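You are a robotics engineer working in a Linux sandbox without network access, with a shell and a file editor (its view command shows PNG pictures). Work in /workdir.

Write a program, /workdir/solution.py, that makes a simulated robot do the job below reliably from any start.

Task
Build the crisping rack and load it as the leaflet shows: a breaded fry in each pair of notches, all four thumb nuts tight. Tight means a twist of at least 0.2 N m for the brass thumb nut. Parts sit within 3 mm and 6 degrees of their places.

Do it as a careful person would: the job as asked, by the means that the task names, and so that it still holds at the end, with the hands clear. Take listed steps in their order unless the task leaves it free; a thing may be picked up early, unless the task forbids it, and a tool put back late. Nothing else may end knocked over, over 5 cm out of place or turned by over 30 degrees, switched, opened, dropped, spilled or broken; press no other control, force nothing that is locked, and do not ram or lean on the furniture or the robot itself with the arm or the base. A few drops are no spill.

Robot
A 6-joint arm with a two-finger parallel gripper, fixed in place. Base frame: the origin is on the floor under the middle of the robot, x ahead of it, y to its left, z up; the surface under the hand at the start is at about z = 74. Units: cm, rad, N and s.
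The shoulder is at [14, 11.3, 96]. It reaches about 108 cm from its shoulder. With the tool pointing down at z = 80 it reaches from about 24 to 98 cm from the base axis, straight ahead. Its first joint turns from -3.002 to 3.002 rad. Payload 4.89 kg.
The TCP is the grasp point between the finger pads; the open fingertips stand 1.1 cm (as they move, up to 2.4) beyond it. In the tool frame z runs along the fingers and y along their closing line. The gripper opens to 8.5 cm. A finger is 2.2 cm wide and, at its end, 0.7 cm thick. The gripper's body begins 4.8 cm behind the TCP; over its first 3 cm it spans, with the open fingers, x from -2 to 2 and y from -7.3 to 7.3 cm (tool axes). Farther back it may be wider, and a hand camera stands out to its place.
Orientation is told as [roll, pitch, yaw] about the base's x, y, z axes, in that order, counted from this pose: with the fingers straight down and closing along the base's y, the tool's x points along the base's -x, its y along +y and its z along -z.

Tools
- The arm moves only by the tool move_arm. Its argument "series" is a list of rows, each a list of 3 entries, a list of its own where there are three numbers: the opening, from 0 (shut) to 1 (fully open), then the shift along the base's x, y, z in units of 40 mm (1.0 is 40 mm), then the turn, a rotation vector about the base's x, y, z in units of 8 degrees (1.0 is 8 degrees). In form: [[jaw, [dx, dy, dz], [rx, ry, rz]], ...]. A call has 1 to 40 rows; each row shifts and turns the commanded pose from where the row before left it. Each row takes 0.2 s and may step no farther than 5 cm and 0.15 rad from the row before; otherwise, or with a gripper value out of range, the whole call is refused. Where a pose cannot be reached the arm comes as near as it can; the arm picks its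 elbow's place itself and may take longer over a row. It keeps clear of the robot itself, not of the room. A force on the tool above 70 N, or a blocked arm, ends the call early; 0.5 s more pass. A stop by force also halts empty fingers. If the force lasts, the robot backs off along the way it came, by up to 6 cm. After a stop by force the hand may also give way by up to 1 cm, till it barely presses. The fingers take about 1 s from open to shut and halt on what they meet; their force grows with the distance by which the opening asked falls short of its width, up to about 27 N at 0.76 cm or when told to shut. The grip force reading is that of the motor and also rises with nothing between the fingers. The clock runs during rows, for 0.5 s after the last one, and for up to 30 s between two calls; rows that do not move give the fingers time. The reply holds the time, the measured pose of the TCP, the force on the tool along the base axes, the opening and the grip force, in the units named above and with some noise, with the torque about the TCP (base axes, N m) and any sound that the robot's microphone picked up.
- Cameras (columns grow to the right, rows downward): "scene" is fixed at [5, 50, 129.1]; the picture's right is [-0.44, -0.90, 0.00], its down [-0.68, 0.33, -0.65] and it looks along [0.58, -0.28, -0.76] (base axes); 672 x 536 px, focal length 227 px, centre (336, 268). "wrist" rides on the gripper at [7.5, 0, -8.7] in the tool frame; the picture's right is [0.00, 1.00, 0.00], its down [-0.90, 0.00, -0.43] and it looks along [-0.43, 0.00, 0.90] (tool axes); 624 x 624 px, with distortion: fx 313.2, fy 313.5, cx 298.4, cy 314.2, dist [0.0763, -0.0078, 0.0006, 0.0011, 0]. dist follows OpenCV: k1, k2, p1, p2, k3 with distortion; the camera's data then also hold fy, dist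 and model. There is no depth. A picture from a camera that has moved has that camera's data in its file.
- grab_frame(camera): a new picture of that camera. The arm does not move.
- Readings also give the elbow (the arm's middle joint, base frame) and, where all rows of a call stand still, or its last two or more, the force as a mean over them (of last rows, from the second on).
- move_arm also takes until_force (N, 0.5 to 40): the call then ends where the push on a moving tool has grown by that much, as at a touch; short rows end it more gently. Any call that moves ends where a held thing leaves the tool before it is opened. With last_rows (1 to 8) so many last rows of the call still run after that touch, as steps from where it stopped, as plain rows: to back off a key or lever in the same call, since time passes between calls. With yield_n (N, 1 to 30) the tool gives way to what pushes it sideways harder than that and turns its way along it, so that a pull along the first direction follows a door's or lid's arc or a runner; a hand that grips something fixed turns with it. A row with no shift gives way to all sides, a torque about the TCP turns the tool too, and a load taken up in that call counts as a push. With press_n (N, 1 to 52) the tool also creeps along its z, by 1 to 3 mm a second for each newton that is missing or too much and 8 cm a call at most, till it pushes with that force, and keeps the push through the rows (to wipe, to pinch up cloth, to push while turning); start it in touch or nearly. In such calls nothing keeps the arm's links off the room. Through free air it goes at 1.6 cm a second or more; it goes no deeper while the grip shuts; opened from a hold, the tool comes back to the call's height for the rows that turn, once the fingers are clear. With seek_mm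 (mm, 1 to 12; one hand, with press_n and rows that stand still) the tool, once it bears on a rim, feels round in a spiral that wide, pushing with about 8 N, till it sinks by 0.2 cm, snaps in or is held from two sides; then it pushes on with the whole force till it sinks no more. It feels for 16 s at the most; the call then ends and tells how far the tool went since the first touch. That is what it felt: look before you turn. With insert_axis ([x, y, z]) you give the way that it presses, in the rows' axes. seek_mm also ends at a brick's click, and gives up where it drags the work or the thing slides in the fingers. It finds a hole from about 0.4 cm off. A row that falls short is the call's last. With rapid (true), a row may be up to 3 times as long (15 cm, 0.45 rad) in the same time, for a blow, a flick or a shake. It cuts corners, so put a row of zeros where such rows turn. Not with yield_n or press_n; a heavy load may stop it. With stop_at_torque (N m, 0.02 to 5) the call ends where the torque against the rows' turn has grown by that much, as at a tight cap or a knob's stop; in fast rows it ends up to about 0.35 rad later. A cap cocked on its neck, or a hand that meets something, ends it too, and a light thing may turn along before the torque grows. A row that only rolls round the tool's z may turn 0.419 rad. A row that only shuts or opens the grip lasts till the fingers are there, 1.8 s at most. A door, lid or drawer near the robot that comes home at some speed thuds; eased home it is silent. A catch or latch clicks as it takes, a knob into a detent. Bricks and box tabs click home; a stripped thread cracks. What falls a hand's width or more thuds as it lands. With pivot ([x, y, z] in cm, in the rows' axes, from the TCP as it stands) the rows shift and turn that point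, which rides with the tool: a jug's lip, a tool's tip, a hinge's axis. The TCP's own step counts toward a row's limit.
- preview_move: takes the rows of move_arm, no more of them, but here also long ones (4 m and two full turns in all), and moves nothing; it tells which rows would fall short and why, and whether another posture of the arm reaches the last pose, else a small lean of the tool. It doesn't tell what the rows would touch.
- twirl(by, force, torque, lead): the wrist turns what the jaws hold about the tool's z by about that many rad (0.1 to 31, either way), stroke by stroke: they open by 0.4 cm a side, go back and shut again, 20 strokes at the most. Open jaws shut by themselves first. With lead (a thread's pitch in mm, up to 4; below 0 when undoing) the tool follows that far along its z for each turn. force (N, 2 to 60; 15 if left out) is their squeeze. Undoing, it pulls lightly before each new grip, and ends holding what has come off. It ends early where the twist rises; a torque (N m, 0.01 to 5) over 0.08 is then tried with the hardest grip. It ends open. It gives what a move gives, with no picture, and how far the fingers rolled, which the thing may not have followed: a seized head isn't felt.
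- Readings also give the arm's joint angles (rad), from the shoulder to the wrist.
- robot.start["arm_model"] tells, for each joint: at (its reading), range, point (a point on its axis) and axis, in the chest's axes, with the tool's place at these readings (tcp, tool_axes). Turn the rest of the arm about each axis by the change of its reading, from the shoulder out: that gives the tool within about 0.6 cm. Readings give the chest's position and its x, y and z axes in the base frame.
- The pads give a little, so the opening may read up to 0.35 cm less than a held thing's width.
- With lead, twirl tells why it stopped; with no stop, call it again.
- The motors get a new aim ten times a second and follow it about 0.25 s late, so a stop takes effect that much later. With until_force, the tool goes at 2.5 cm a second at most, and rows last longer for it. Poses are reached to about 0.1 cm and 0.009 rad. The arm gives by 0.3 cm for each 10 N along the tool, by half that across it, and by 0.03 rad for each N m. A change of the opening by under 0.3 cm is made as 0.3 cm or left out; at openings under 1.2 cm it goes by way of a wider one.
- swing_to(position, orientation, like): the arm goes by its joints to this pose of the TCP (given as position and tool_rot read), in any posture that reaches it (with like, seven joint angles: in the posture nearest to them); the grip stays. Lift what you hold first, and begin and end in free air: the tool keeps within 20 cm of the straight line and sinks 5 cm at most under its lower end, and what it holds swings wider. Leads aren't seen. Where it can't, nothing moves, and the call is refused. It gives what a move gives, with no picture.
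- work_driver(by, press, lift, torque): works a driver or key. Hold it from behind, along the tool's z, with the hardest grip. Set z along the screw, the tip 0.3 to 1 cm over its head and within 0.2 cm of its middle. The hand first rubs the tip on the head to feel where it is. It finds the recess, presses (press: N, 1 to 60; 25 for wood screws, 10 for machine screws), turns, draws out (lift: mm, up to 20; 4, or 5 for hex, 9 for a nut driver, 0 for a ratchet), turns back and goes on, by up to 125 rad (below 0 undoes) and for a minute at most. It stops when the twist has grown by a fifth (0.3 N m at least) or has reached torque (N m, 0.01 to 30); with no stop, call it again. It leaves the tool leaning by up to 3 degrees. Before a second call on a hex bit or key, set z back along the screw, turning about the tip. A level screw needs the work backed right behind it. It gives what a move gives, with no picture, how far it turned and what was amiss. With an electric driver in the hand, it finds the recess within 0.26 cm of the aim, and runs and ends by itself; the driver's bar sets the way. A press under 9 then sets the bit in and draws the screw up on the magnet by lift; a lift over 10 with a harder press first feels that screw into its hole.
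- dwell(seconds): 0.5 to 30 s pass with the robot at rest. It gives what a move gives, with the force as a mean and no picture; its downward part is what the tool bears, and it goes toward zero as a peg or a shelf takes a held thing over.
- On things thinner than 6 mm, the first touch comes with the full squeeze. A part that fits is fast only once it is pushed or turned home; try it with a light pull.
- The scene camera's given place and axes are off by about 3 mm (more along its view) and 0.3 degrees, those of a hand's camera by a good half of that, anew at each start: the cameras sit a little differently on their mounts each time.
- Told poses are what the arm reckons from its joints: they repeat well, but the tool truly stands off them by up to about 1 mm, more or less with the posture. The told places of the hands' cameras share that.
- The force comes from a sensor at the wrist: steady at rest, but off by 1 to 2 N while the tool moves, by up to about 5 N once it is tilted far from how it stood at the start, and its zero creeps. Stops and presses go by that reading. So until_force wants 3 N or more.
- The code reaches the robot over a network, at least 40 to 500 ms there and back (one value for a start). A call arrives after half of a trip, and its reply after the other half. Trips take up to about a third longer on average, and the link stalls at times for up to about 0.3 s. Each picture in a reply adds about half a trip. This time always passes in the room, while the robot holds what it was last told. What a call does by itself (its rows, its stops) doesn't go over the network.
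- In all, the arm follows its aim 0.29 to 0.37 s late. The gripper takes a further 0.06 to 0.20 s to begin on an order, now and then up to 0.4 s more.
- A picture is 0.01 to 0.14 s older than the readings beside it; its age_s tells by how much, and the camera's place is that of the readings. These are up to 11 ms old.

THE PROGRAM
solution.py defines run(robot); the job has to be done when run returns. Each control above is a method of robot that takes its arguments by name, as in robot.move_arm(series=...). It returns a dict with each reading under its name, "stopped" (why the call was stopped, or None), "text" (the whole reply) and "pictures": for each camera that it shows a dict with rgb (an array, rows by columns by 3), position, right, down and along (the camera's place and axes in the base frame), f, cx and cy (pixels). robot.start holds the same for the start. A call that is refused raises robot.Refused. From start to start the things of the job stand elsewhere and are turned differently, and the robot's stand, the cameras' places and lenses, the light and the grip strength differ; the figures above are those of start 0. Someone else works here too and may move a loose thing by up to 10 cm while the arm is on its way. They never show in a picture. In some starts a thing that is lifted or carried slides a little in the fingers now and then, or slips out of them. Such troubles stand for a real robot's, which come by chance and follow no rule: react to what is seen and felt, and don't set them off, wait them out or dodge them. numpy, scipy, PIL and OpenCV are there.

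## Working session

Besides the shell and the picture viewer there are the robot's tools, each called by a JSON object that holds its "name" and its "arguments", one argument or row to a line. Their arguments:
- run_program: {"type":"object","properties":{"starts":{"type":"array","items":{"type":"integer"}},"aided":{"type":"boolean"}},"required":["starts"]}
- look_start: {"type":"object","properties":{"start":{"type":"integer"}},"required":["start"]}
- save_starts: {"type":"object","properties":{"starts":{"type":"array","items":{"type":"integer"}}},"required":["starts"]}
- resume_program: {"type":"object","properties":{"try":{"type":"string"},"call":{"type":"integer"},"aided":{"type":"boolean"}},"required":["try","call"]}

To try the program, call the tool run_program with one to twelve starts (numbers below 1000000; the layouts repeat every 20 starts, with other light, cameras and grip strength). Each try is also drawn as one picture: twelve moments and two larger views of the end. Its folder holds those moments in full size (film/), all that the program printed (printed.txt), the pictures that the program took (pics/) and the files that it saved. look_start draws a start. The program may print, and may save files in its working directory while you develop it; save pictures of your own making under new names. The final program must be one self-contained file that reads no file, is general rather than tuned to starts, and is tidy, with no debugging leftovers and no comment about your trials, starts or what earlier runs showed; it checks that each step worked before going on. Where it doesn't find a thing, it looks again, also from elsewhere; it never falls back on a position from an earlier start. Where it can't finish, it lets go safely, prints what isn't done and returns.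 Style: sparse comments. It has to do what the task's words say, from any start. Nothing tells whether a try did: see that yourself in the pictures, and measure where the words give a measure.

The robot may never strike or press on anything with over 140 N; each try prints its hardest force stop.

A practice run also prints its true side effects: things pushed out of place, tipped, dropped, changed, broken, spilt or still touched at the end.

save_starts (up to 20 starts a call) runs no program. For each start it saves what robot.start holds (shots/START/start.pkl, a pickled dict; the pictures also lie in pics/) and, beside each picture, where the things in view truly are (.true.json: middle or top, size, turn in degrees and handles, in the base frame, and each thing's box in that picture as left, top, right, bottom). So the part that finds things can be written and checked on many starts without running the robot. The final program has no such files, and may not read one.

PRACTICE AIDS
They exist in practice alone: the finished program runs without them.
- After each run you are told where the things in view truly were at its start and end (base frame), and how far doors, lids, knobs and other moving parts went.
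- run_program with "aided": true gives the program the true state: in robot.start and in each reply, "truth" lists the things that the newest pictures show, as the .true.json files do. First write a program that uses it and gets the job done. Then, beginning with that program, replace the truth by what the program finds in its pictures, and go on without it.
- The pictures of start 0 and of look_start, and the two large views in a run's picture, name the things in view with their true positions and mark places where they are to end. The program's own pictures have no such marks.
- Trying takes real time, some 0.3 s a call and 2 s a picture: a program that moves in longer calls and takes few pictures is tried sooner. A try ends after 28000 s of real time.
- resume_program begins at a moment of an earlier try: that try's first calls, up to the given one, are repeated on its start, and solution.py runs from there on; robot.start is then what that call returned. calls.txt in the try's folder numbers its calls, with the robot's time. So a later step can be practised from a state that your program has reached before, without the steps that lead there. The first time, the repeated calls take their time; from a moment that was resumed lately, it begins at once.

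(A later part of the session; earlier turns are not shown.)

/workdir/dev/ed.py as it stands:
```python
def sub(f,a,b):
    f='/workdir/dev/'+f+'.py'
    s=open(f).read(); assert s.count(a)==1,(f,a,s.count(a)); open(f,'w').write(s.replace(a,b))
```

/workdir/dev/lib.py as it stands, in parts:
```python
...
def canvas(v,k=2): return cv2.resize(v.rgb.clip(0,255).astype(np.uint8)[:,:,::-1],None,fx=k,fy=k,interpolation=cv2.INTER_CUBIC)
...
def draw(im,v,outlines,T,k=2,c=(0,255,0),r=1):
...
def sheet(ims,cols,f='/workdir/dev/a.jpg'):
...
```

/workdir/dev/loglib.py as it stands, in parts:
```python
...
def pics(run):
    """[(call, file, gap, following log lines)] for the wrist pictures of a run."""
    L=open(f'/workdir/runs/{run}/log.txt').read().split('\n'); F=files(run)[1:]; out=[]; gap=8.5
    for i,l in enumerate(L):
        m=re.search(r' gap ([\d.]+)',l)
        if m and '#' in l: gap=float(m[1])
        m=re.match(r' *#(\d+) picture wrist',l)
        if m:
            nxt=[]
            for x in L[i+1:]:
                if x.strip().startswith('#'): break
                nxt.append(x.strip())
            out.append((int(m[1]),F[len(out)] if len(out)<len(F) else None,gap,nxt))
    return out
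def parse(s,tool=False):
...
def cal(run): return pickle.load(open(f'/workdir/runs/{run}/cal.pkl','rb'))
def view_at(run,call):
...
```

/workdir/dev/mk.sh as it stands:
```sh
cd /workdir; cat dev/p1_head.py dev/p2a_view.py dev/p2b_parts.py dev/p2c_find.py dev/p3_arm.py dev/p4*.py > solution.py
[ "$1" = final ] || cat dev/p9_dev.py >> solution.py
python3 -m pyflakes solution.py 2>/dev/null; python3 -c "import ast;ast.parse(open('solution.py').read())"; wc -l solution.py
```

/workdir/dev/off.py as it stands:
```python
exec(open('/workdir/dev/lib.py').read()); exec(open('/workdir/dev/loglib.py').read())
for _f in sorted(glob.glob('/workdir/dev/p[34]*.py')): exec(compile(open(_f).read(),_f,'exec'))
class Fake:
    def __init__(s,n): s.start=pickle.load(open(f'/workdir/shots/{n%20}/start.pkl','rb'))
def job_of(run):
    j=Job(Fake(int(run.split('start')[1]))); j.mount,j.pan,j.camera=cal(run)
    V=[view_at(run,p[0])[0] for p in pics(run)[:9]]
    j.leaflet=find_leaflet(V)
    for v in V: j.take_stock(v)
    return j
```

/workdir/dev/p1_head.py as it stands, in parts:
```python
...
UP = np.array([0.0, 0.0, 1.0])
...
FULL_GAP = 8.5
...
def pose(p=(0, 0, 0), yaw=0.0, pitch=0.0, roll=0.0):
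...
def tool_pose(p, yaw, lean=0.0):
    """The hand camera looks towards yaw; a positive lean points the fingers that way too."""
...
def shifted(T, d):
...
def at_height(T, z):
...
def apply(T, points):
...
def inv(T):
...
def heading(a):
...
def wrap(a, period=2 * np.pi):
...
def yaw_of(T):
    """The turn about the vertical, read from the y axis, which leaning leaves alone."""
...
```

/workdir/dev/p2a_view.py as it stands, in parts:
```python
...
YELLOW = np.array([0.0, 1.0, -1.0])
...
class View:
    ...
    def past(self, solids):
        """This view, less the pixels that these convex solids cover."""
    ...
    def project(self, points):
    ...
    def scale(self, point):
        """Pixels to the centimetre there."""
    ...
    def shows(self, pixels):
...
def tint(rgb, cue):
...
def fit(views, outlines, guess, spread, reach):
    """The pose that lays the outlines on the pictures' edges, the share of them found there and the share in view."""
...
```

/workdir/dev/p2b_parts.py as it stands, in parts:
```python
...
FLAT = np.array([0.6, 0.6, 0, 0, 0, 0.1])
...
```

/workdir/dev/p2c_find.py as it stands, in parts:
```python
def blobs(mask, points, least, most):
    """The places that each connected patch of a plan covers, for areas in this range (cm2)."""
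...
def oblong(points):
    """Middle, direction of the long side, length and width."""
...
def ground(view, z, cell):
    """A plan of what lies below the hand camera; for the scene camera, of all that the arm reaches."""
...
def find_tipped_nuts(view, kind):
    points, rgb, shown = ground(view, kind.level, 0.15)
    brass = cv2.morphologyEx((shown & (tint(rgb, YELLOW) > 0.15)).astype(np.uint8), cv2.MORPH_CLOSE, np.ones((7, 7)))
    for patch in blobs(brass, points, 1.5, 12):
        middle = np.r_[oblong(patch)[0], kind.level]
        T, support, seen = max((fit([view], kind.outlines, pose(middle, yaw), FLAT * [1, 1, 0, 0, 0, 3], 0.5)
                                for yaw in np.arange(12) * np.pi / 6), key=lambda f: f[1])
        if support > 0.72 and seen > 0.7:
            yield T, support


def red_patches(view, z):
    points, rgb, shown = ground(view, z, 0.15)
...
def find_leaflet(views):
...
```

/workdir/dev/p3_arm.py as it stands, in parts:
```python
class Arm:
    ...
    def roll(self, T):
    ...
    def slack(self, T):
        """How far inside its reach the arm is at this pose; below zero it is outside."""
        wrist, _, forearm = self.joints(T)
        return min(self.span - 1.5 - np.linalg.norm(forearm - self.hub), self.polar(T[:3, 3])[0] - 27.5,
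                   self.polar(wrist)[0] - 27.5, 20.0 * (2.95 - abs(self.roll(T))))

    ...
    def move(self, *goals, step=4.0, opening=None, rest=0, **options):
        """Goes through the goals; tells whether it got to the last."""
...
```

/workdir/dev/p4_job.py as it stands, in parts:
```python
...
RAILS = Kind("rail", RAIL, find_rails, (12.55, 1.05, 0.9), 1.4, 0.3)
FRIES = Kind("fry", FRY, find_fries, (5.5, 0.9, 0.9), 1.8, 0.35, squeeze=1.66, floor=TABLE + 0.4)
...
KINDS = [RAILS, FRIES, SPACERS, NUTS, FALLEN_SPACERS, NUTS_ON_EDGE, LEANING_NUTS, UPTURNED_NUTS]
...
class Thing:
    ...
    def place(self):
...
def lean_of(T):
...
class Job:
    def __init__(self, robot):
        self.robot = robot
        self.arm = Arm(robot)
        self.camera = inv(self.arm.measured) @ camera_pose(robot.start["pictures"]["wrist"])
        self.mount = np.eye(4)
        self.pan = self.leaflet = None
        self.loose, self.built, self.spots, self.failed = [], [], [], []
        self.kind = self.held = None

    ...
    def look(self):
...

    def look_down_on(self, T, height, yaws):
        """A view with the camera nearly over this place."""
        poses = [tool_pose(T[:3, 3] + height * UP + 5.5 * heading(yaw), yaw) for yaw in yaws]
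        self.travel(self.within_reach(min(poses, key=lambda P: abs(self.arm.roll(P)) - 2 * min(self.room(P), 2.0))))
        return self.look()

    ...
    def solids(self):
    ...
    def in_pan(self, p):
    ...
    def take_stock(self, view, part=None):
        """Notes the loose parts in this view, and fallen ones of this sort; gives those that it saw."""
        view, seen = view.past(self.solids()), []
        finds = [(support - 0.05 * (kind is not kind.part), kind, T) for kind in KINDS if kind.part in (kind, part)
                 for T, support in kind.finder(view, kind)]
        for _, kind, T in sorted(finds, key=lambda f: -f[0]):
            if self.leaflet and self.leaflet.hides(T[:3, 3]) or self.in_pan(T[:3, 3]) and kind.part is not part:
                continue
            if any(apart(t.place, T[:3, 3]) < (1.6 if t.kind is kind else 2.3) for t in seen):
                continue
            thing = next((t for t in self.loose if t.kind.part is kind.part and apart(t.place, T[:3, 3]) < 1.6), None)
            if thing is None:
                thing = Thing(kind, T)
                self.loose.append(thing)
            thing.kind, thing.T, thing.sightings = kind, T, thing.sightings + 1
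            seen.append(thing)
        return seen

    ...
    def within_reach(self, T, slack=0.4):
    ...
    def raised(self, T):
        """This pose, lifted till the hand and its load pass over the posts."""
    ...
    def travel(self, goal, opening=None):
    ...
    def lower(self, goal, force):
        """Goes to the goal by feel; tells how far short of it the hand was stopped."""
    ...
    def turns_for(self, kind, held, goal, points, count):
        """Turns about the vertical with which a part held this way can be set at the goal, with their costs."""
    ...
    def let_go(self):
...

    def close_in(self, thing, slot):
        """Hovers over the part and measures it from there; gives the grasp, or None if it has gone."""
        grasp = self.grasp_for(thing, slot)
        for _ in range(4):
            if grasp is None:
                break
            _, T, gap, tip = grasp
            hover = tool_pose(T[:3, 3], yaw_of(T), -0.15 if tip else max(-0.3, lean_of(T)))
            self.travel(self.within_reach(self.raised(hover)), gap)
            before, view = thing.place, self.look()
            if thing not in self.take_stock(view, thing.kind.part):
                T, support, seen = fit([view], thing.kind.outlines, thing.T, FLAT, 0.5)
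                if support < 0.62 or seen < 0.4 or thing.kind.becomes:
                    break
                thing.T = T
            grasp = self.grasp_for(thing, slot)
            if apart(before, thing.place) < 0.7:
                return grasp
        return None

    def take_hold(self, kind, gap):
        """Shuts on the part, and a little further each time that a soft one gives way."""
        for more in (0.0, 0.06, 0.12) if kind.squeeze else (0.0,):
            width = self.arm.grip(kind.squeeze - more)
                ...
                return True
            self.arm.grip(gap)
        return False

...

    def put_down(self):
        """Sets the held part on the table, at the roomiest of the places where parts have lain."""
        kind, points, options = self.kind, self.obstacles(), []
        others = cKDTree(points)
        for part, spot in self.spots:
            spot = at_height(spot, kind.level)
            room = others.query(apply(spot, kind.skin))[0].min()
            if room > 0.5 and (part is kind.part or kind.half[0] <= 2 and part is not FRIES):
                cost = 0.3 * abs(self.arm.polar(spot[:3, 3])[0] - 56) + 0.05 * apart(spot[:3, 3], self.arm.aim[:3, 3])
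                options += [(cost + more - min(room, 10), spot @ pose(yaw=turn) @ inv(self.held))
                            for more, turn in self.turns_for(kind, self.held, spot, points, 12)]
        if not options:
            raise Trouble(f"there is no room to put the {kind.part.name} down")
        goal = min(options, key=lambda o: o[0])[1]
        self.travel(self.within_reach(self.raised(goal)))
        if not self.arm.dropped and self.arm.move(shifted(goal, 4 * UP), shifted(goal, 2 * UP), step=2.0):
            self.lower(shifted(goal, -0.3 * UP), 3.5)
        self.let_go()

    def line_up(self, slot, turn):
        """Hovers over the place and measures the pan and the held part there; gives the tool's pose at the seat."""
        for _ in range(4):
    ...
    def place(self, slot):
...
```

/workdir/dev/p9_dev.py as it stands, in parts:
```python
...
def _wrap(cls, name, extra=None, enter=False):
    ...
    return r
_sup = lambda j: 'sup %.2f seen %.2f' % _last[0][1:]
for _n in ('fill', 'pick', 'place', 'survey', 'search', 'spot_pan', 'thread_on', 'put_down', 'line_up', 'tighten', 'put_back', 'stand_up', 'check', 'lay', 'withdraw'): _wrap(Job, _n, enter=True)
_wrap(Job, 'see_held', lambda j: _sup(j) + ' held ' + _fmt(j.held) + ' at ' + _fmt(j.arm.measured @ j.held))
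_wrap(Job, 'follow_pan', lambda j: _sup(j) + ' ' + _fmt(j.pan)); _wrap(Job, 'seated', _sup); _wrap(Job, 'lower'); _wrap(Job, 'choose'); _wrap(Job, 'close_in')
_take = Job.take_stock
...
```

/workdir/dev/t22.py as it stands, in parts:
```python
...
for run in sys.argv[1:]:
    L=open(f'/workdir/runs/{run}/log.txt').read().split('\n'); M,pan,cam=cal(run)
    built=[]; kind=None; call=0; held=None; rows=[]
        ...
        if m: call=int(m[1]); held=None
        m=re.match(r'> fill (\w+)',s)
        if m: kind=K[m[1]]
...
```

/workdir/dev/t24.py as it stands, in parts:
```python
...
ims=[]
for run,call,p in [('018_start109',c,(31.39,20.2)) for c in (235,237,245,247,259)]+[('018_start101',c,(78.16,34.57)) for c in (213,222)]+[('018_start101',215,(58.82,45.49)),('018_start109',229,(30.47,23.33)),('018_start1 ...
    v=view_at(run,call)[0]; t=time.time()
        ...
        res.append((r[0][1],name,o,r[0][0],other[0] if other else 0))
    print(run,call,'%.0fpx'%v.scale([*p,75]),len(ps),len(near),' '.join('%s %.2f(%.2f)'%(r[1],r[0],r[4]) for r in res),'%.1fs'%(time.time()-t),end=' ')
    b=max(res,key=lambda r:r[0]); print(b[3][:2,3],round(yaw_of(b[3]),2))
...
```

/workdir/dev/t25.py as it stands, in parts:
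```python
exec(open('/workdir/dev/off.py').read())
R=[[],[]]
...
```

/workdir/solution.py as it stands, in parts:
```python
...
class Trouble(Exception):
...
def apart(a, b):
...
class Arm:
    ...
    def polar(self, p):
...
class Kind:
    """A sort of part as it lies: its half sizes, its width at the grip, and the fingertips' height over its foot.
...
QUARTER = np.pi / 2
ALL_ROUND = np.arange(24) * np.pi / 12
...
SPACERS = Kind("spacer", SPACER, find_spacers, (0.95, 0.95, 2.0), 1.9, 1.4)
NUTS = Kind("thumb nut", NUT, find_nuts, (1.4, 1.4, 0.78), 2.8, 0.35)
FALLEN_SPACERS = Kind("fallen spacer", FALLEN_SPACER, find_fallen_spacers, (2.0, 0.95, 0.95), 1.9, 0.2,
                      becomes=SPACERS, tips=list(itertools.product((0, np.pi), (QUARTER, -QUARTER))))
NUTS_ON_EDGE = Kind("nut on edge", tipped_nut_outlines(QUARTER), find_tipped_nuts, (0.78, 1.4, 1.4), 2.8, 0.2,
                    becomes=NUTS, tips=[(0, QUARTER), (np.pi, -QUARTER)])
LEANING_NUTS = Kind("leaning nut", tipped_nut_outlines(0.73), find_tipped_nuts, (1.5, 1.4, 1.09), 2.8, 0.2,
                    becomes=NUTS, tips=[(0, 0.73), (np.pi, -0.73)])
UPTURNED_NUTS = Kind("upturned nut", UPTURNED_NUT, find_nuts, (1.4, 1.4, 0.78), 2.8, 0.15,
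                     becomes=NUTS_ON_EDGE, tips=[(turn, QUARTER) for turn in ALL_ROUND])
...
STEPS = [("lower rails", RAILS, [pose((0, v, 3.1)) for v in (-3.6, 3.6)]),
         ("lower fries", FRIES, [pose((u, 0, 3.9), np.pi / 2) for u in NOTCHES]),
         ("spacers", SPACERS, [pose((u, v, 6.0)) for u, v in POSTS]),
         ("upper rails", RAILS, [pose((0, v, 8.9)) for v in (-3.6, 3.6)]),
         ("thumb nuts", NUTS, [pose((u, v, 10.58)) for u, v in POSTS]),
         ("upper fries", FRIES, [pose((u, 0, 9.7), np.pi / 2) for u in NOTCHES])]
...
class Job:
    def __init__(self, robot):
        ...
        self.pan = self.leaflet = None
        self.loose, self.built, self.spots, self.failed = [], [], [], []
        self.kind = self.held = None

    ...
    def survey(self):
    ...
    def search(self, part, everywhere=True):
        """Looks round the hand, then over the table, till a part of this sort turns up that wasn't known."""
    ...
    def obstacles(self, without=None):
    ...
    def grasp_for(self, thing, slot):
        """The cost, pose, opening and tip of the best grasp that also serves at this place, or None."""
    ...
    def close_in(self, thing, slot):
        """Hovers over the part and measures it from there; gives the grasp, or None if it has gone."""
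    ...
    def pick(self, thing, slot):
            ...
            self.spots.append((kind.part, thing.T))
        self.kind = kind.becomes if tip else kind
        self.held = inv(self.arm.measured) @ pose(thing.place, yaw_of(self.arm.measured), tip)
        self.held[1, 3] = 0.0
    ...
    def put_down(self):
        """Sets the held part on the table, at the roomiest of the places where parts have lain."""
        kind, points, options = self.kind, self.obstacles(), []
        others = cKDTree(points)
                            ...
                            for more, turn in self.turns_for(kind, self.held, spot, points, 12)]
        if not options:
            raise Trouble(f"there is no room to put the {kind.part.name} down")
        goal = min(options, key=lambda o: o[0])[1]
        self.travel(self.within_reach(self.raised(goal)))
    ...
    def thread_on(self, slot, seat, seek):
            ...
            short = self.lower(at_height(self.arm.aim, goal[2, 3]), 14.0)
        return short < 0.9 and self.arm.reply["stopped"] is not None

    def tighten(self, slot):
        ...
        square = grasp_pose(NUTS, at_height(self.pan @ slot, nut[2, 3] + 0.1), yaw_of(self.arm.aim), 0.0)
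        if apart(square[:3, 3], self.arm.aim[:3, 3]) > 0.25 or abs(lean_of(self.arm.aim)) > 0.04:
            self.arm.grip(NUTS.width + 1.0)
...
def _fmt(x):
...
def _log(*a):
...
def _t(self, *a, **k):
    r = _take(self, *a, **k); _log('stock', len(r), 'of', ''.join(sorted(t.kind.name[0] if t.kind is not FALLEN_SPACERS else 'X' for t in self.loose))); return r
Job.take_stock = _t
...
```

```bash
cd /workdir; python3 - <<'E'
exec(open('/workdir/dev/ed.py').read())
sub('p4_job','''        return short < 0.9 and self.arm.reply["stopped"] is not None''','''        return short < 0.9 and (self.arm.reply["stopped"] is not None or self.arm.reply["ft_force"][2] > 3)''')
sub('p4_job','''        kind, points, options = self.kind, self.obstacles(), []''','''        kind, points, options = self.kind, self.obstacles(), [(np.inf, self.taken_at)]''')
sub('p4_job','''        if not options:
            raise Trouble(f"there is no room to put the {kind.part.name} down")
''','')
sub('p4_job','''        self.kind = kind.becomes if tip else kind
''','''        self.kind, self.taken_at = kind.becomes if tip else kind, T
''')
sub('p4_job','''self.failed = [], [], [], []
        self.kind = self.held = None''','''self.failed = [], [], [], []
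        self.kind = self.held = self.taken_at = None''')
sub('p4_job','''if apart(square[:3, 3], self.arm.aim[:3, 3]) > 0.25 or''','''if np.linalg.norm((square - self.arm.aim)[:3, 3]) > 0.3 or''')
sub('p9_dev',"''.join(sorted(t.kind.name[0] if t.kind is not FALLEN_SPACERS else 'X' for t in self.loose)))","''.join(sorted(t.kind.name[0] for t in self.loose if not t.kind.becomes)), *[_fmt(t) for t in r if t.kind.becomes])")
E
cat > dev/exp5.py <<'E'

def _upset(job, thing, becomes, tips, toe=0.2):
    k = thing.kind
    thing.kind = Kind("fake", k.outlines, k.finder, k.half, k.width, toe, becomes=becomes, tips=tips)
    job.close_in = lambda t, s: job.grasp_for(t, s)
    ok = job.pick(thing, None)
    del job.close_in
    if ok: job.put_down()
    job.kind = job.held = None
    job.search(k.part, everywhere=False)
def _build(job):
    job.survey()
    job.spots += [(t.kind, t.T) for t in job.loose]
    def near(kind):
        c = sorted([t for t in job.loose if t.kind is kind], key=lambda t: abs(job.arm.polar(t.place)[0] - 50))
        for t in c:
            if job.close_in(t, STEPS[4][2][0] if kind.part is NUTS else STEPS[2][2][0]) and t.kind is kind: return t
    R = [(t, QUARTER) for t in ALL_ROUND]
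    _log('UPSET edge'); _upset(job, near(NUTS), NUTS_ON_EDGE, R)
    t = near(NUTS_ON_EDGE)
    if t: _log('UPSET upturned'); _upset(job, t, UPTURNED_NUTS, [(0, -QUARTER), (np.pi, QUARTER)])
    _log('UPSET leaning'); _upset(job, near(NUTS), LEANING_NUTS, [(t, 0.73) for t in ALL_ROUND])
    _log('UPSET spacer'); _upset(job, near(SPACERS), FALLEN_SPACERS, R)
    for _ in range(8):
        bad = [t for t in job.loose if t.kind.becomes]
        _log('BAD', *map(_fmt, bad))
        if not bad: break
        part = bad[0].kind.part
        if job.pick(bad[0], STEPS[4 if part is NUTS else 2][2][0]): job.put_down()
        job.kind = job.held = None
        job.search(part, everywhere=False)
Job.build = _build
E
sh dev/mk.sh; cat dev/exp5.py >> solution.py
```

```text
1398 solution.py
```

{"name": "run_program", "arguments": {
  "starts": [0,109]
}}

```text
start 0: the program ran to its end; ended at 269 s after 108 calls; force stops 0; side effects: none; picture: runs/019_start0/film.png
truly, at the start (base frame, cm): drip pan middle [54.5, 25.3, 79.6], turned -40.0 degrees; notched rail middle [17.3, 33.2, 74.9], turned -36.0 degrees; rack spacer middle [28.9, 49.4, 76.0], turned 177.0 degrees; notched rail middle [22.3, 37.1, 74.9], turned -46.0 degrees; rack spacer middle [33.9, 62.7, 76.0], turned 103.0 degrees; notched rail middle [26.5, 41.9, 74.9], turned -35.0 degrees; rack spacer middle [52.3, 48.1, 76.0], turned -71.0 degrees; notched rail middle [43.4, 57.4, 74.9], turned -121.0 degrees; rack spacer middle [28.8, 21.3, 76.0], turned 179.0 degrees; breaded fry middle [67.8, 0.8, 75.3], turned -47.0 degrees; breaded fry middle [71.2, -3.2, 75.3], turned -51.0 degrees; breaded fry middle [74.5, -7.1, 75.3], turned -48.0 degrees; breaded fry middle [77.9,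 -11.1, 75.3], turned -52.0 degrees; breaded fry middle [78.0, 9.5, 75.3], turned -50.0 degrees; breaded fry middle [81.3, 5.5, 75.3], turned -46.0 degrees; breaded fry middle [84.7, 1.6, 75.3], turned -51.0 degrees
truly, at the end (base frame, cm): drip pan middle [54.5, 25.3, 79.6], turned -40.0 degrees; notched rail middle [17.3, 33.2, 74.9], turned -36.0 degrees; rack spacer middle [28.8, 49.8, 76.0], turned -158.0 degrees; notched rail middle [22.3, 37.1, 74.9], turned -46.0 degrees; rack spacer middle [33.9, 62.7, 76.0], turned 103.0 degrees; notched rail middle [26.5, 41.9, 74.9], turned -35.0 degrees; rack spacer middle [52.3, 48.1, 76.0], turned -71.0 degrees; notched rail middle [43.4, 57.4, 74.9], turned -121.0 degrees; rack spacer middle [28.8, 21.3, 76.0], turned 179.0 degrees; breaded fry middle [67.8, 0.8, 75.3], turned -47.0 degrees; breaded fry middle [71.2, -3.2, 75.3], turned -51.0 degrees; breaded fry middle [74.5, -7.1, 75.3], turned -48.0 degrees; breaded fry middle [77.9, -11.1, 75.3], turned -52.0 degrees; breaded fry middle [78.0, 9.5, 75.3], turned -50.0 degrees; breaded fry middle [81.3, 5.5, 75.3], turned -46.0 degrees; breaded fry middle [84.7, 1.6, 75.3], turned -51.0 degrees
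Not done: 2 of the lower rails, 4 of the lower fries, 4 of the spacers, 2 of the upper rails, 4 of the thumb nuts, 4 of the upper fries

start 109: the program ran to its end; ended at 221 s after 84 calls; force stops 0; side effects: none; picture: runs/019_start109/film.png
truly, at the start (base frame, cm): drip pan middle [52.8, 29.6, 79.6], turned -45.0 degrees; notched rail middle [17.0, 39.8, 74.9], turned -56.0 degrees; rack spacer middle [53.4, 46.5, 76.0], turned -175.0 degrees; notched rail middle [21.4, 45.6, 74.9], turned -47.0 degrees; rack spacer middle [45.0, 54.6, 76.0], turned -133.0 degrees; notched rail middle [49.7, 67.5, 74.9], turned 44.0 degrees; rack spacer middle [30.6, 66.5, 76.0], turned 41.0 degrees; notched rail middle [33.3, 53.1, 74.9], turned -39.0 degrees; rack spacer middle [31.6, 41.4, 76.0], turned -129.0 degrees; breaded fry middle [65.5, 10.0, 75.3], turned -53.0 degrees; breaded fry middle [68.5, 5.8, 75.3], turned -57.0 degrees; breaded fry middle [71.5, 1.5, 75.3], turned -54.0 degrees; breaded fry middle [74.5, -2.7, 75.3], turned -58.0 degrees; breaded fry middle [76.4, 17.8, 75.3], turned -56.0 degrees; breaded fry middle [79.4, 13.5, 75.3], turned -52.0 degrees; breaded fry middle [82.4, 9.3, 75.3], turned -57.0 degrees
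truly, at the end (base frame, cm): drip pan middle [52.8, 29.6, 79.6], turned -45.0 degrees; notched rail middle [17.0, 39.8, 74.9], turned -56.0 degrees; rack spacer middle [53.4, 46.5, 76.0], turned -175.0 degrees; notched rail middle [21.4, 45.6, 74.9], turned -47.0 degrees; rack spacer middle [45.0, 54.6, 76.0], turned -133.0 degrees; notched rail middle [49.7, 67.5, 74.9], turned 44.0 degrees; rack spacer middle [30.6, 66.5, 76.0], turned 41.0 degrees; notched rail middle [33.3, 53.1, 74.9], turned -39.0 degrees; rack spacer middle [31.6, 41.4, 76.0], turned -38.0 degrees; breaded fry middle [65.5, 10.0, 75.3], turned -53.0 degrees; breaded fry middle [68.5, 5.8, 75.3], turned -57.0 degrees; breaded fry middle [71.5, 1.5, 75.3], turned -54.0 degrees; breaded fry middle [76.4, 17.8, 75.3], turned -56.0 degrees; breaded fry middle [79.4, 13.5, 75.3], turned -52.0 degrees; brass thumb nut middle [30.4, 23.3, 74.8], turned 140.0 degrees; brass thumb nut middle [35.1, 26.4, 74.8], turned 98.0 degrees
Not done: 2 of the lower rails, 4 of the lower fries, 4 of the spacers, 2 of the upper rails, 4 of the thumb nuts, 4 of the upper fries
```

```bash
cd /workdir; for r in 019_start0 019_start109; do echo == $r; awk '/^UPSET edge/{f=1} f' runs/$r/log.txt | grep -E "UPSET|BAD|stock|< pick|= lower|stopped|put_down ->|move_arm 3 |Error" | sed -E 's/; the commanded.*//; s/the force on the tool changed.*/force/; s/ t [0-9.]+ / /' | cut -c1-150; done
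```

```text
== 019_start0
UPSET edge
stock 4 of ffffffffrrrrsssstttt
 = lower <45.95 12.97 76.50|-0.000 0.950 -2.094> 4.00 -> 0.00 
 #26 move_arm 3  [45.92, 12.94, 76.43] [-0.002, 0.95, -2.091] F [0.2, 0.4, 2.4] gap 2.56 26.9 
< pick -> True 
 #30 move_arm 5 {'until_force': 3.5} [45.06, 14.09, 76.82] [0.003, -0.622, -0.002] F [-0.8, 0.4, 2.6] gap 2.56 27.2 stopped in row 5: force
 = lower <45.00 14.19 76.55|0.000 -0.621 -0.001> 3.50 -> 0.27 
 #31 move_arm 3  [45.06, 14.09, 76.82] [0.002, -0.622, -0.002] F [-0.4, 0.2, 2.0] gap 3.81 0.0 
< put_down -> None 
 stock 4 of ffffffffrrrrssssttt
 stock 4 of ffffffffrrrrssssttt
UPSET leaning
stock 3 of ffffffffrrrrssssttt nut on edge<46.58 14.51 75.40|0.000 0.000 3.123>
 = lower <44.26 8.59 76.86|0.000 0.442 -2.618> 4.00 -> 0.00 
 #43 move_arm 3  [44.27, 8.57, 76.84] [-0.002, 0.443, -2.619] F [-0.2, -0.4, 2.3] gap 2.69 26.9 
< pick -> True 
 #47 move_arm 5 {'until_force': 3.5} [43.28, 8.64, 76.81] [-0.001, -0.29, 0.0] F [-0.1, 0.0, 2.3] gap 2.69 26.6 stopped in row 5: force
 = lower <43.34 8.70 76.52|-0.001 -0.287 -0.001> 3.50 -> 0.29 
 #48 move_arm 3  [43.28, 8.64, 76.81] [-0.001, -0.29, 0.0] F [-0.3, 0.0, 1.9] gap 3.81 0.0 
< put_down -> None 
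 stock 4 of ffffffffrrrrsssstt leaning nut<44.33 8.64 75.09|0.000 0.000 -3.054> nut on edge<46.60 14.44 75.40|0.000 0.000 3.112>
UPSET spacer
stock 2 of ffffffffrrrrsssstt
 = lower <28.34 47.62 76.50|0.000 0.950 -1.833> 4.00 -> 0.00 
 #58 move_arm 3  [28.19, 47.62, 76.51] [0.007, 0.951, -1.824] F [0.5, 0.0, 2.1] gap 1.76 26.8 
< pick -> True 
 #62 move_arm 5 {'until_force': 3.5} [28.57, 49.1, 76.91] [-0.003, -0.623, 1.051] F [-0.2, -0.8, 2.7] gap 1.76 26.6 stopped in row 5: force
 = lower <28.57 48.98 76.55|0.000 -0.620 1.051> 3.50 -> 0.36 
 #63 move_arm 3  [28.58, 49.1, 76.91] [-0.003, -0.623, 1.051] F [0.0, -0.7, 2.4] gap 2.88 0.1 
< put_down -> None 
 stock 5 of ffffffffrrrrssstt fallen spacer<28.80 49.59 74.95|0.000 0.000 1.031>
BAD nut on edge<46.60 14.44 75.40|0.000 0.000 3.112> leaning nut<44.33 8.64 75.09|0.000 0.000 -3.054> fallen spacer<28.80 49.59 74.95|0.000 0.000 1.03
 stock 4 of ffffffffrrrrssstt nut on edge<46.61 14.55 75.40|0.000 0.000 3.133> leaning nut<44.35 8.72 75.09|0.000 0.000 -2.985>
 = lower <44.89 14.56 76.81|0.000 -0.620 -0.008> 4.00 -> 0.00 
 #73 move_arm 3  [44.82, 14.6, 76.79] [0.0, -0.616, -0.01] F [-0.5, 0.1, 3.0] gap 2.69 26.8 
< pick -> True 
 #77 move_arm 5 {'until_force': 3.5} [45.98, 13.45, 76.6] [-0.009, 0.956, -2.11] F [-0.5, -0.3, 1.9] gap 2.69 26.9 stopped in row 5: force
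 = lower <45.90 13.35 76.27|0.000 0.955 -2.103> 3.50 -> 0.33 
 #78 move_arm 3  [45.98, 13.45, 76.61] [-0.009, 0.956, -2.11] F [-0.5, -0.1, 2.9] gap 3.81 0.0 
< put_down -> None 
 stock 4 of ffffffffrrrrsssttt leaning nut<44.32 8.68 75.09|0.000 0.000 -2.987>
BAD leaning nut<44.32 8.68 75.09|0.000 0.000 -2.987> fallen spacer<28.80 49.59 74.95|0.000 0.000 1.031>
 stock 4 of ffffffffrrrrsssttt leaning nut<44.38 8.66 75.09|0.000 0.000 -3.077>
 = lower <43.21 8.59 76.83|0.000 -0.288 0.065> 4.00 -> 0.00 
 #88 move_arm 3  [43.25, 8.74, 76.83] [0.002, -0.29, 0.063] F [0.3, -0.2, 2.1] gap 2.69 26.6 
< pick -> True 
 #89 move_arm 8  [43.22, 8.72, 88.72] [0.004, -0.29, 0.063] F [-0.1, 0.0, 1.3] gap 0.0 15.0 stopped in row 7: the held thing left the tool
 #90 move_arm 3  [43.21, 8.73, 88.71] [0.004, -0.29, 0.063] F [-0.5, -0.2, 1.6] gap 3.81 0.1 
< put_down -> None 
 stock 4 of ffffffffrrrrssstttt
BAD fallen spacer<28.80 49.59 74.95|0.000 0.000 1.031>
 stock 2 of ffffffffrrrrssstttt fallen spacer<28.77 49.57 74.95|0.000 0.000 1.053>
 = lower <28.52 49.13 76.81|0.000 -0.620 1.053> 4.00 -> 0.00 
 #99 move_arm 3  [28.51, 49.17, 76.81] [0.002, -0.618, 1.052] F [-0.2, -0.4, 2.6] gap 1.76 26.2 
< pick -> True 
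 #103 move_arm 5 {'until_force': 3.5} [28.84, 47.89, 76.52] [0.002, 0.953, -1.565] F [1.3, 0.6, 2.4] gap 1.76 26.9 stopped in row 5: force
 = lower <28.78 47.71 76.17|-0.000 0.953 -1.567> 3.50 -> 0.35 
 #104 move_arm 3  [28.84, 47.89, 76.52] [0.002, 0.953, -1.565] F [1.1, 0.0, 2.4] gap 2.88 0.0 
< put_down -> None 
 stock 5 of ffffffffrrrrsssstttt
BAD
== 019_start109
UPSET edge
stock 3 of ffffffffrrrrsssstttt
 = lower <46.12 15.98 76.50|-0.000 0.950 -2.094> 4.00 -> 0.00 
 #26 move_arm 3  [46.23, 16.07, 76.5] [-0.003, 0.949, -2.094] F [0.3, -4.5, 1.1] gap 2.6 26.2 
< pick -> True 
 #30 move_arm 5 {'until_force': 3.5} [45.05, 17.18, 76.62] [-0.002, -0.625, -0.003] F [-0.7, -1.6, -0.4] gap 2.6 25.8 stopped in row 5: force
 = lower <45.10 17.20 76.37|0.000 -0.622 -0.002> 3.50 -> 0.25 
 #31 move_arm 3  [45.04, 17.18, 76.62] [-0.002, -0.625, -0.003] F [-0.9, -1.5, -1.0] gap 3.8 0.1 
< put_down -> None 
 stock 4 of ffffffffrrrrssssttt
 stock 3 of ffffffffrrrrssssttt
UPSET leaning
stock 3 of ffffffffrrrrssssttt
 = lower <39.77 23.64 76.86|0.000 0.442 3.142> 4.00 -> 0.00 
 #43 move_arm 3  [39.89, 23.48, 76.79] [0.003, 0.438, 3.14] F [-0.4, -0.7, -0.1] gap 2.68 25.6 
< pick -> True 
 #47 move_arm 5 {'until_force': 3.5} [45.74, 17.0, 78.75] [0.003, -0.291, 0.003] F [-0.5, -0.8, -1.1] gap 2.56 25.5 stopped in row 2: force
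 = lower <45.61 17.19 76.40|0.002 -0.292 0.001> 3.50 -> 2.35 
 #48 move_arm 3  [45.74, 17.01, 78.79] [0.003, -0.291, 0.003] F [-0.1, -0.5, -0.9] gap 3.76 0.1 
< put_down -> None 
 stock 4 of ffffffffrrrrsssstt
 stock 2 of ffffffffrrrrsssstt
UPSET spacer
stock 2 of ffffffffrrrrsssstt
 = lower <31.14 43.27 76.50|0.000 0.950 1.833> 4.00 -> 0.00 
 #60 move_arm 3  [31.07, 43.33, 76.49] [-0.003, 0.951, 1.827] F [-2.8, 1.1, -2.3] gap 1.88 25.8 
< pick -> True 
 #64 move_arm 5 {'until_force': 3.5} [31.24, 41.02, 76.9] [0.002, -0.62, 1.042] F [0.8, -3.0, 2.0] gap 1.88 25.1 stopped in row 5: force
 = lower <31.37 41.05 76.58|-0.000 -0.620 1.045> 3.50 -> 0.32 
 #65 move_arm 3  [31.24, 41.02, 76.9] [0.002, -0.62, 1.042] F [0.7, -3.1, 0.9] gap 2.88 0.0 
< put_down -> None 
 stock 5 of ffffffffrrrrssstt fallen spacer<31.68 41.36 74.95|0.000 0.000 1.027>
BAD fallen spacer<31.68 41.36 74.95|0.000 0.000 1.027>
 stock 4 of ffffffffrrrrssstt fallen spacer<31.70 41.37 74.95|0.000 0.000 1.030>
 = lower <31.44 40.94 76.81|0.000 -0.620 1.030> 4.00 -> 0.00 
 #75 move_arm 3  [31.4, 40.91, 76.77] [0.0, -0.621, 1.033] F [0.5, -2.8, 0.9] gap 1.76 25.6 
< pick -> True 
 #79 move_arm 5 {'until_force': 3.5} [30.1, 40.54, 76.84] [0.0, 0.953, -2.62] F [-1.0, -3.4, 0.6] gap 1.76 25.8 out of reach, approached as far as the
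 = lower <30.04 40.57 76.25|0.000 0.950 -2.618> 3.50 -> 0.59 
 #80 move_arm 3  [30.1, 40.54, 76.85] [0.0, 0.953, -2.62] F [-0.9, -3.8, -0.5] gap 2.88 0.0 
< put_down -> None 
 stock 5 of ffffffffrrrrsssstt
BAD
```

```bash
cd /workdir; grep "#79 " runs/019_start109/log.txt | cut -c130-500; sed -n '/^79/,+1p' runs/019_start109/calls.txt | cut -c1-200; cat > dev/t26.py <<'E'
exec(open('/workdir/dev/off.py').read())
cases=[('019_start0',c,(46.6,14.5)) for c,*_ in pics('019_start0') if 32<c<70]+[('019_start109',c,(46.6,17.2)) for c,*_ in pics('019_start109') if 32<c<46]+[('018_start109',c,(31.39,20.3)) for c in (235,237,245,247,259)]+[('019_start109',c,(46.6,17.2)) for c,*_ in pics('019_start109') if 48<c<54]
ims=[]
for run,call,p in cases:
    v=view_at(run,call)[0]
    if not v.shows(v.project(np.array([[*p,75.4]])))[0]: continue
    points, rgb, shown = ground(v, 75.4, 0.15)
    brass = cv2.morphologyEx((shown & (tint(rgb, YELLOW) > 0.15)).astype(np.uint8), cv2.MORPH_CLOSE, np.ones((7, 7)))
    near=[(round(len(q)*.0225,1)) for q in blobs(brass, points, 0.2, 30) if apart(oblong(q)[0],p)<2.5]
    res=[]
    for k in (NUTS,UPTURNED_NUTS,NUTS_ON_EDGE,LEANING_NUTS):
        yaws=[0] if k.round else np.arange(12)*np.pi/6
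        r=sorted((fit([v],k.outlines,pose([*p,k.level],y),[.6,.6,0,0,0,.3*(len(yaws)>1)],0.5) for y in yaws),key=lambda f:-f[1])
        other=[f[1] for f in r if abs(wrap(yaw_of(f[0])-yaw_of(r[0][0])))>1]
        res.append((r[0][1],k,r[0][0],other[0] if other else 0,r[0][2]))
    b=res[2]
    print(run,call,'%.0fpx'%v.scale([*p,75]),near,' '.join('%.2f(%.2f)'%(r[0],r[3]) for r in res),b[2][:2,3],round(yaw_of(b[2]),2),'seen %.2f'%b[4])
    im=canvas(v,6); draw(im,v,b[1].outlines,b[2],6,r=1); c=(v.project(b[2][:3,3])+.5)*6
    im=cv2.getRectSubPix(im,(320,320),tuple(map(float,c))); cv2.putText(im,str(call),(5,18),0,0.6,(0,255,0),1); ims.append(im)
sheet(ims,6)
E
python3 dev/t26.py
```

```text
ach, approached as far as the arm can: row 5 (row 5: the arm would meet the robot's body; short by 0.3 cm and 0.0 rad) | stopped in row 5: the force on the tool changed by as much as was asked; the commanded pose now lies on the row's line, as far along as the tool got
79 206.7 s move_arm
80 208.4 s move_arm
019_start0 34 11px [3.8] 0.32(0.00) 0.29(0.00) 0.73(0.47) 0.52(0.41) [46.606 14.492] 3.11 seen 1.02
019_start0 36 9px [4.1] 0.23(0.00) 0.21(0.00) 0.67(0.56) 0.42(0.38) [46.511 14.366] 3.07 seen 0.97
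019_start0 38 13px [5.8] 0.33(0.00) 0.28(0.00) 0.98(0.61) 0.55(0.51) [46.576 14.506] 3.12 seen 1.00
019_start0 51 10px [4.4] 0.26(0.00) 0.28(0.00) 0.79(0.46) 0.67(0.44) [46.605 14.465] 3.1 seen 1.00
019_start0 68 13px [5.0] 0.32(0.00) 0.32(0.00) 0.98(0.58) 0.64(0.44) [46.608 14.556] 3.13 seen 1.02
019_start109 34 11px [3.8] 0.19(0.00) 0.24(0.00) 0.62(0.54) 0.51(0.44) [46.783 17.527] 3.09 seen 1.00
019_start109 36 9px [4.0] 0.21(0.00) 0.25(0.00) 0.67(0.57) 0.40(0.39) [46.674 17.44 ] -3.1 seen 1.00
019_start109 38 12px [4.7] 0.47(0.00) 0.40(0.00) 1.00(0.76) 0.74(0.48) [46.797 17.676] 3.11 seen 0.58
018_start109 235 10px [3.8] 0.24(0.00) 0.17(0.00) 0.70(0.59) 0.43(0.40) [31.446 20.39 ] -1.19 seen 1.00
018_start109 237 8px [3.7] 0.22(0.00) 0.26(0.00) 0.74(0.55) 0.41(0.38) [31.507 20.433] -1.15 seen 1.00
018_start109 245 7px [4.0] 0.32(0.00) 0.29(0.00) 0.63(0.57) 0.39(0.38) [31.684 20.356] 2.26 seen 1.00
018_start109 247 8px [3.5] 0.31(0.00) 0.31(0.00) 0.65(0.44) 0.43(0.42) [31.404 20.437] -1.26 seen 1.00
018_start109 259 7px [4.0] 0.33(0.00) 0.32(0.00) 0.64(0.51) 0.58(0.48) [31.297 20.051] -0.46 seen 1.00
019_start109 51 11px [8.8] 0.19(0.00) 0.24(0.00) 0.74(0.58) 0.55(0.40) [46.799 17.594] 3.14 seen 1.00
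019_start109 53 9px [8.5] 0.25(0.00) 0.23(0.00) 0.58(0.55) 0.42(0.39) [46.63  17.161] 0.38 seen 1.00
```

View /workdir/dev/a.jpg

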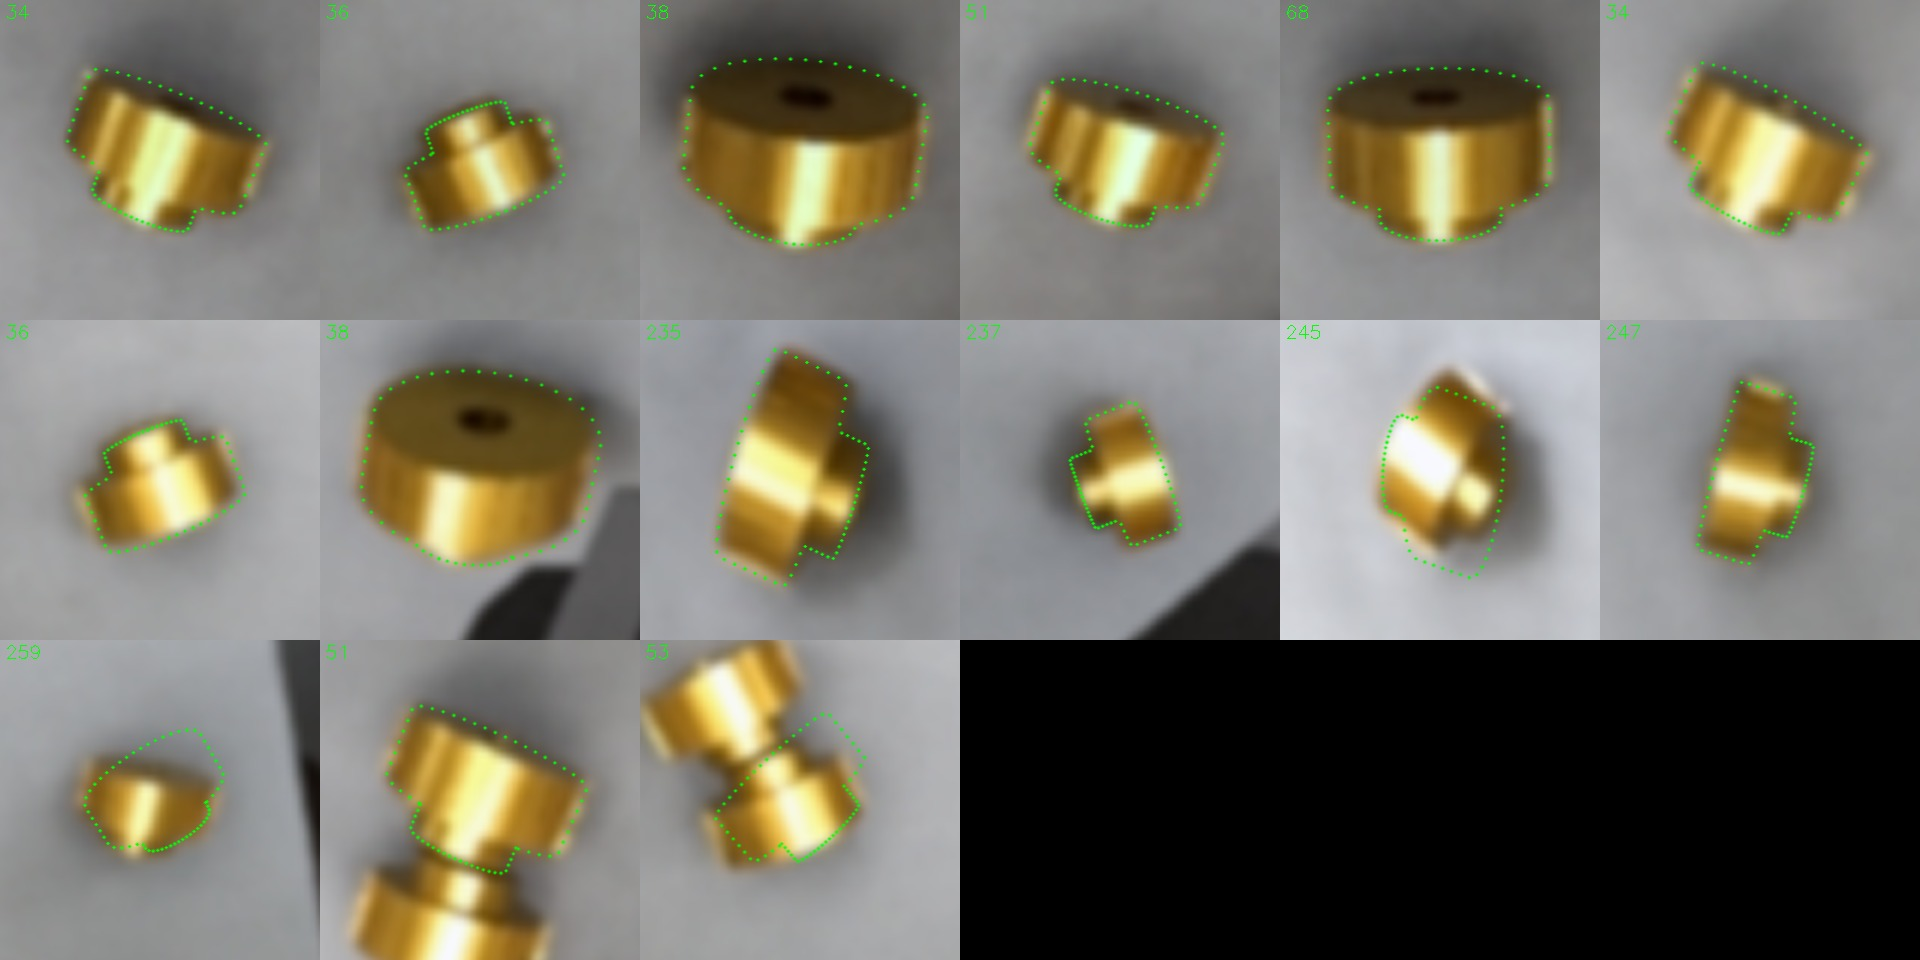

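```bash
cd /workdir; python3 - <<'E'
exec(open('/workdir/dev/ed.py').read())
sub('p2c_find','''    brass = cv2.morphologyEx((shown & (tint(rgb, YELLOW) > 0.15)).astype(np.uint8), cv2.MORPH_CLOSE, np.ones((7, 7)))
    for patch in blobs(brass, points, 1.5, 12):''','''    brass = cv2.morphologyEx((shown & (tint(rgb, YELLOW) > 0.15)).astype(np.uint8), cv2.MORPH_CLOSE, np.ones((7, 7)))
    for patch in blobs(brass, points, 2.0, 11):''')
sub('p2c_find','''        if support > 0.72 and seen > 0.7:
            yield T, support


def red_patches''','''        if support > 0.55 and seen > 0.7:
            yield T, support


def red_patches''')
sub('p3_arm','''self.polar(wrist)[0] - 27.5, 20.0''','''self.polar(wrist)[0] - 27.5 - 5 * np.hypot(*T[:2, 2]), 20.0''')
sub('p4_job','''            if any(apart(t.place, T[:3, 3]) < (1.6''','''            if kind.becomes and any(apart(p, T[:3, 3]) < 2.5 for p in self.lookalikes):
                continue
            if any(apart(t.place, T[:3, 3]) < (1.6''')
sub('p4_job','''self.loose, self.built, self.spots, self.failed = [], [], [], []''','''self.loose, self.built, self.spots, self.failed, self.lookalikes = [], [], [], [], []''')
s=open('dev/p4_job.py').read()
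a=s.index('    def close_in('); b=s.index('    def take_hold(')
s=s[:a]+'''    def examine(self, thing):
        """Finds from two sides how a part lies that seems to have fallen over; tells whether it is such a part."""
        azimuth = self.arm.polar(thing.place)[1]
        views = [self.look_down_on(thing.T, 13, azimuth + np.array(turns), 1.5).past(self.solids())
                 for turns in ((0, np.pi), (1.6, -1.6))]
        fits = [(*fit(views, kind.outlines, pose([*thing.place[:2], kind.level], yaw), [0.6, 0.6, 0.15, 0, 0, 0.3], 0.6), kind)
                for kind in KINDS if kind.part is thing.kind.part for yaw in ALL_ROUND[::24 if kind.round else 2]]
        thing.T, support, seen, thing.kind = max(fits, key=lambda f: f[1])
        if support > 0.68 and seen > 0.4:
            return True
        self.lookalikes.append(thing.place)
        return False

    def close_in(self, thing, slot):
        """Hovers over the part and measures it from there; gives the grasp, or None if it has gone."""
        grasp = self.grasp_for(thing, slot)
        for _ in range(4):
            if thing.kind.becomes:
                return self.grasp_for(thing, slot) if self.examine(thing) else None
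            if grasp is None:
                break
            _, T, gap, _ = grasp
            self.travel(self.within_reach(self.raised(tool_pose(T[:3, 3], yaw_of(T), max(-0.3, lean_of(T))))), gap)
            before, view = thing.place, self.look()
            if thing not in self.take_stock(view, thing.kind.part):
                T, support, seen = fit([view], thing.kind.outlines, thing.T, FLAT, 0.5)
                if support < 0.62 or seen < 0.4:
                    break
                thing.T = T
            grasp = self.grasp_for(thing, slot)
            if apart(before, thing.place) < 0.7 and not thing.kind.becomes:
                return grasp
        return None

'''+s[b:]
a=s.index('    def put_down('); b=s.index('    def line_up(')
s=s[:a]+'''    def put_down(self):
        """Sets the held part on the table, at the roomiest of the places where parts have lain."""
        kind, points, options = self.kind, self.obstacles(), []
        others = cKDTree(points)
        for part, spot in self.spots:
            spot = at_height(spot, kind.level)
            room = others.query(apply(spot, kind.skin))[0].min()
            if room > 0.5 and (part is kind.part or kind.half[0] <= 2 and part is not FRIES):
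                cost = 0.3 * abs(self.arm.polar(spot[:3, 3])[0] - 56) + 0.05 * apart(spot[:3, 3], self.arm.aim[:3, 3])
                options += [(cost + more - min(room, 10), spot @ pose(yaw=turn) @ inv(self.held))
                            for more, turn in self.turns_for(kind, self.held, spot, points, 12)[:1]]
        for goal in [goal for _, goal in sorted(options, key=lambda o: o[0])[:3]] + [self.taken_at]:
            self.travel(self.within_reach(self.raised(goal)))
            if not self.arm.dropped and self.arm.move(shifted(goal, 5 * UP), step=2.0):
                if self.lower(shifted(goal, -0.3 * UP), 3.5) < 0.9:
                    break
            if self.arm.dropped:
                break
        self.let_go()

'''+s[b:]
open('dev/p4_job.py','w').write(s)
sub('p4_job','''    def look_down_on(self, T, height, yaws):
        """A view with the camera nearly over this place."""
        poses = [tool_pose(T[:3, 3] + height * UP + 5.5 * heading(yaw), yaw) for yaw in yaws]
        self.travel(self.within_reach(min(poses, key=lambda P: abs(self.arm.roll(P)) - 2 * min(self.room(P), 2.0))))''',
'''    def look_down_on(self, T, height, yaws, beyond=5.5):
        """A view with the hand so far beyond this place, and the camera nearly over it."""
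        poses = [self.within_reach(tool_pose(T[:3, 3] + height * UP + beyond * heading(yaw), yaw)) for yaw in yaws]
        self.travel(self.raised(min(poses, key=lambda P: abs(self.arm.roll(P)) - 2 * min(self.room(P), 2.0))))''')
sub('p4_job','''        azimuth = self.arm.polar(thing.place)[1]
''','''        azimuth, self.arm.opening = self.arm.polar(thing.place)[1], FULL_GAP
''')
sub('p9_dev',"_wrap(Job, 'close_in')","_wrap(Job, 'close_in'); _wrap(Job, 'examine')")
E
cat > dev/t27.py <<'E'
exec(open('/workdir/dev/off.py').read())
import collections
for run in sys.argv[1:]:
    j=Job(Fake(int(run.split('start')[1]))); j.mount,j.pan,j.camera=cal(run)
    P=pics(run); j.leaflet=find_leaflet([view_at(run,p[0])[0] for p in P[:9]])
    out=collections.defaultdict(list); L=open(f'runs/{run}/log.txt').read().split('\n'); built={}; kind=None; cur=[]
    for l in L:
        m=re.match(r'> fill (\w+)',l)
        if m: kind=dict(rail=RAILS,fry=FRIES,spacer=SPACERS,thumb=NUTS)[m[1]]
        if l.startswith('< fill'): cur=cur+[(kind,parse(poses(l)[0]))]
        m=re.match(r' *#(\d+) picture',l)
        if m: built[int(m[1])]=(cur,kind)
    for c,f,gap,nxt in P:
        if not any(x.startswith('stock') for x in nxt) and c>20: continue
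        v=view_at(run,c)[0]; j.built,kind=built[c]
        for part in {NUTS,SPACERS,kind or NUTS}:
            if part.round and c>20 and part is not kind: continue
            j.loose=[]
            for t in j.take_stock(v,part):
                if t.kind.becomes or j.in_pan(t.place): out[(t.kind.name,round(t.place[0]/2)*2,round(t.place[1]/2)*2,j.in_pan(t.place))].append(c)
    print(run,str(dict(out)).replace('np.',''))
E
(python3 dev/t27.py 018_start101 018_start102 018_start103 018_start105 018_start106 018_start108 > /tmp/a.txt &  python3 dev/t27.py 018_start109 018_start111 012_start7 012_start13 012_start19 019_start0 > /tmp/b.txt; wait); cat /tmp/a.txt /tmp/b.txt
```

```text
018_start101 {('upturned nut', 78, 34, False_): [213, 215, 222]}
018_start102 {('nut on edge', 78, 12, False_): [11], ('fallen spacer', 86, -40, False_): [15], ('fallen spacer', 84, -40, False_): [15], ('fallen spacer', 82, -38, False_): [15]}
018_start103 {('leaning nut', 104, 2, False_): [9]}
018_start105 {('nut on edge', 102, 44, False_): [3], ('nut on edge', 104, 42, False_): [5]}
018_start106 {('nut on edge', 108, 54, False_): [3], ('nut on edge', 88, 22, False_): [15]}
018_start108 {('nut on edge', 118, 46, False_): [3], ('nut on edge', 94, 10, False_): [13]}
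018_start109 {('nut on edge', 82, 16, False_): [9], ('nut on edge', 32, 20, False_): [235, 237, 239, 241, 245, 247, 249, 257, 259, 261, 263, 265, 267, 269, 271, 273, 277], ('nut on edge', 78, 8, False_): [263]}
018_start111 {('fallen spacer', 80, -42, False_): [15], ('fallen spacer', 54, 56, False_): [17, 148]}
012_start7 {('nut on edge', 54, 30, False_): [7], ('nut on edge', 100, 20, False_): [13], ('nut on edge', 100, 6, False_): [214]}
012_start13 {}
012_start19 {('nut on edge', 20, -20, False_): [9], ('nut on edge', 44, -32, False_): [17]}
019_start0 {('nut on edge', 84, 8, False_): [9]}
```

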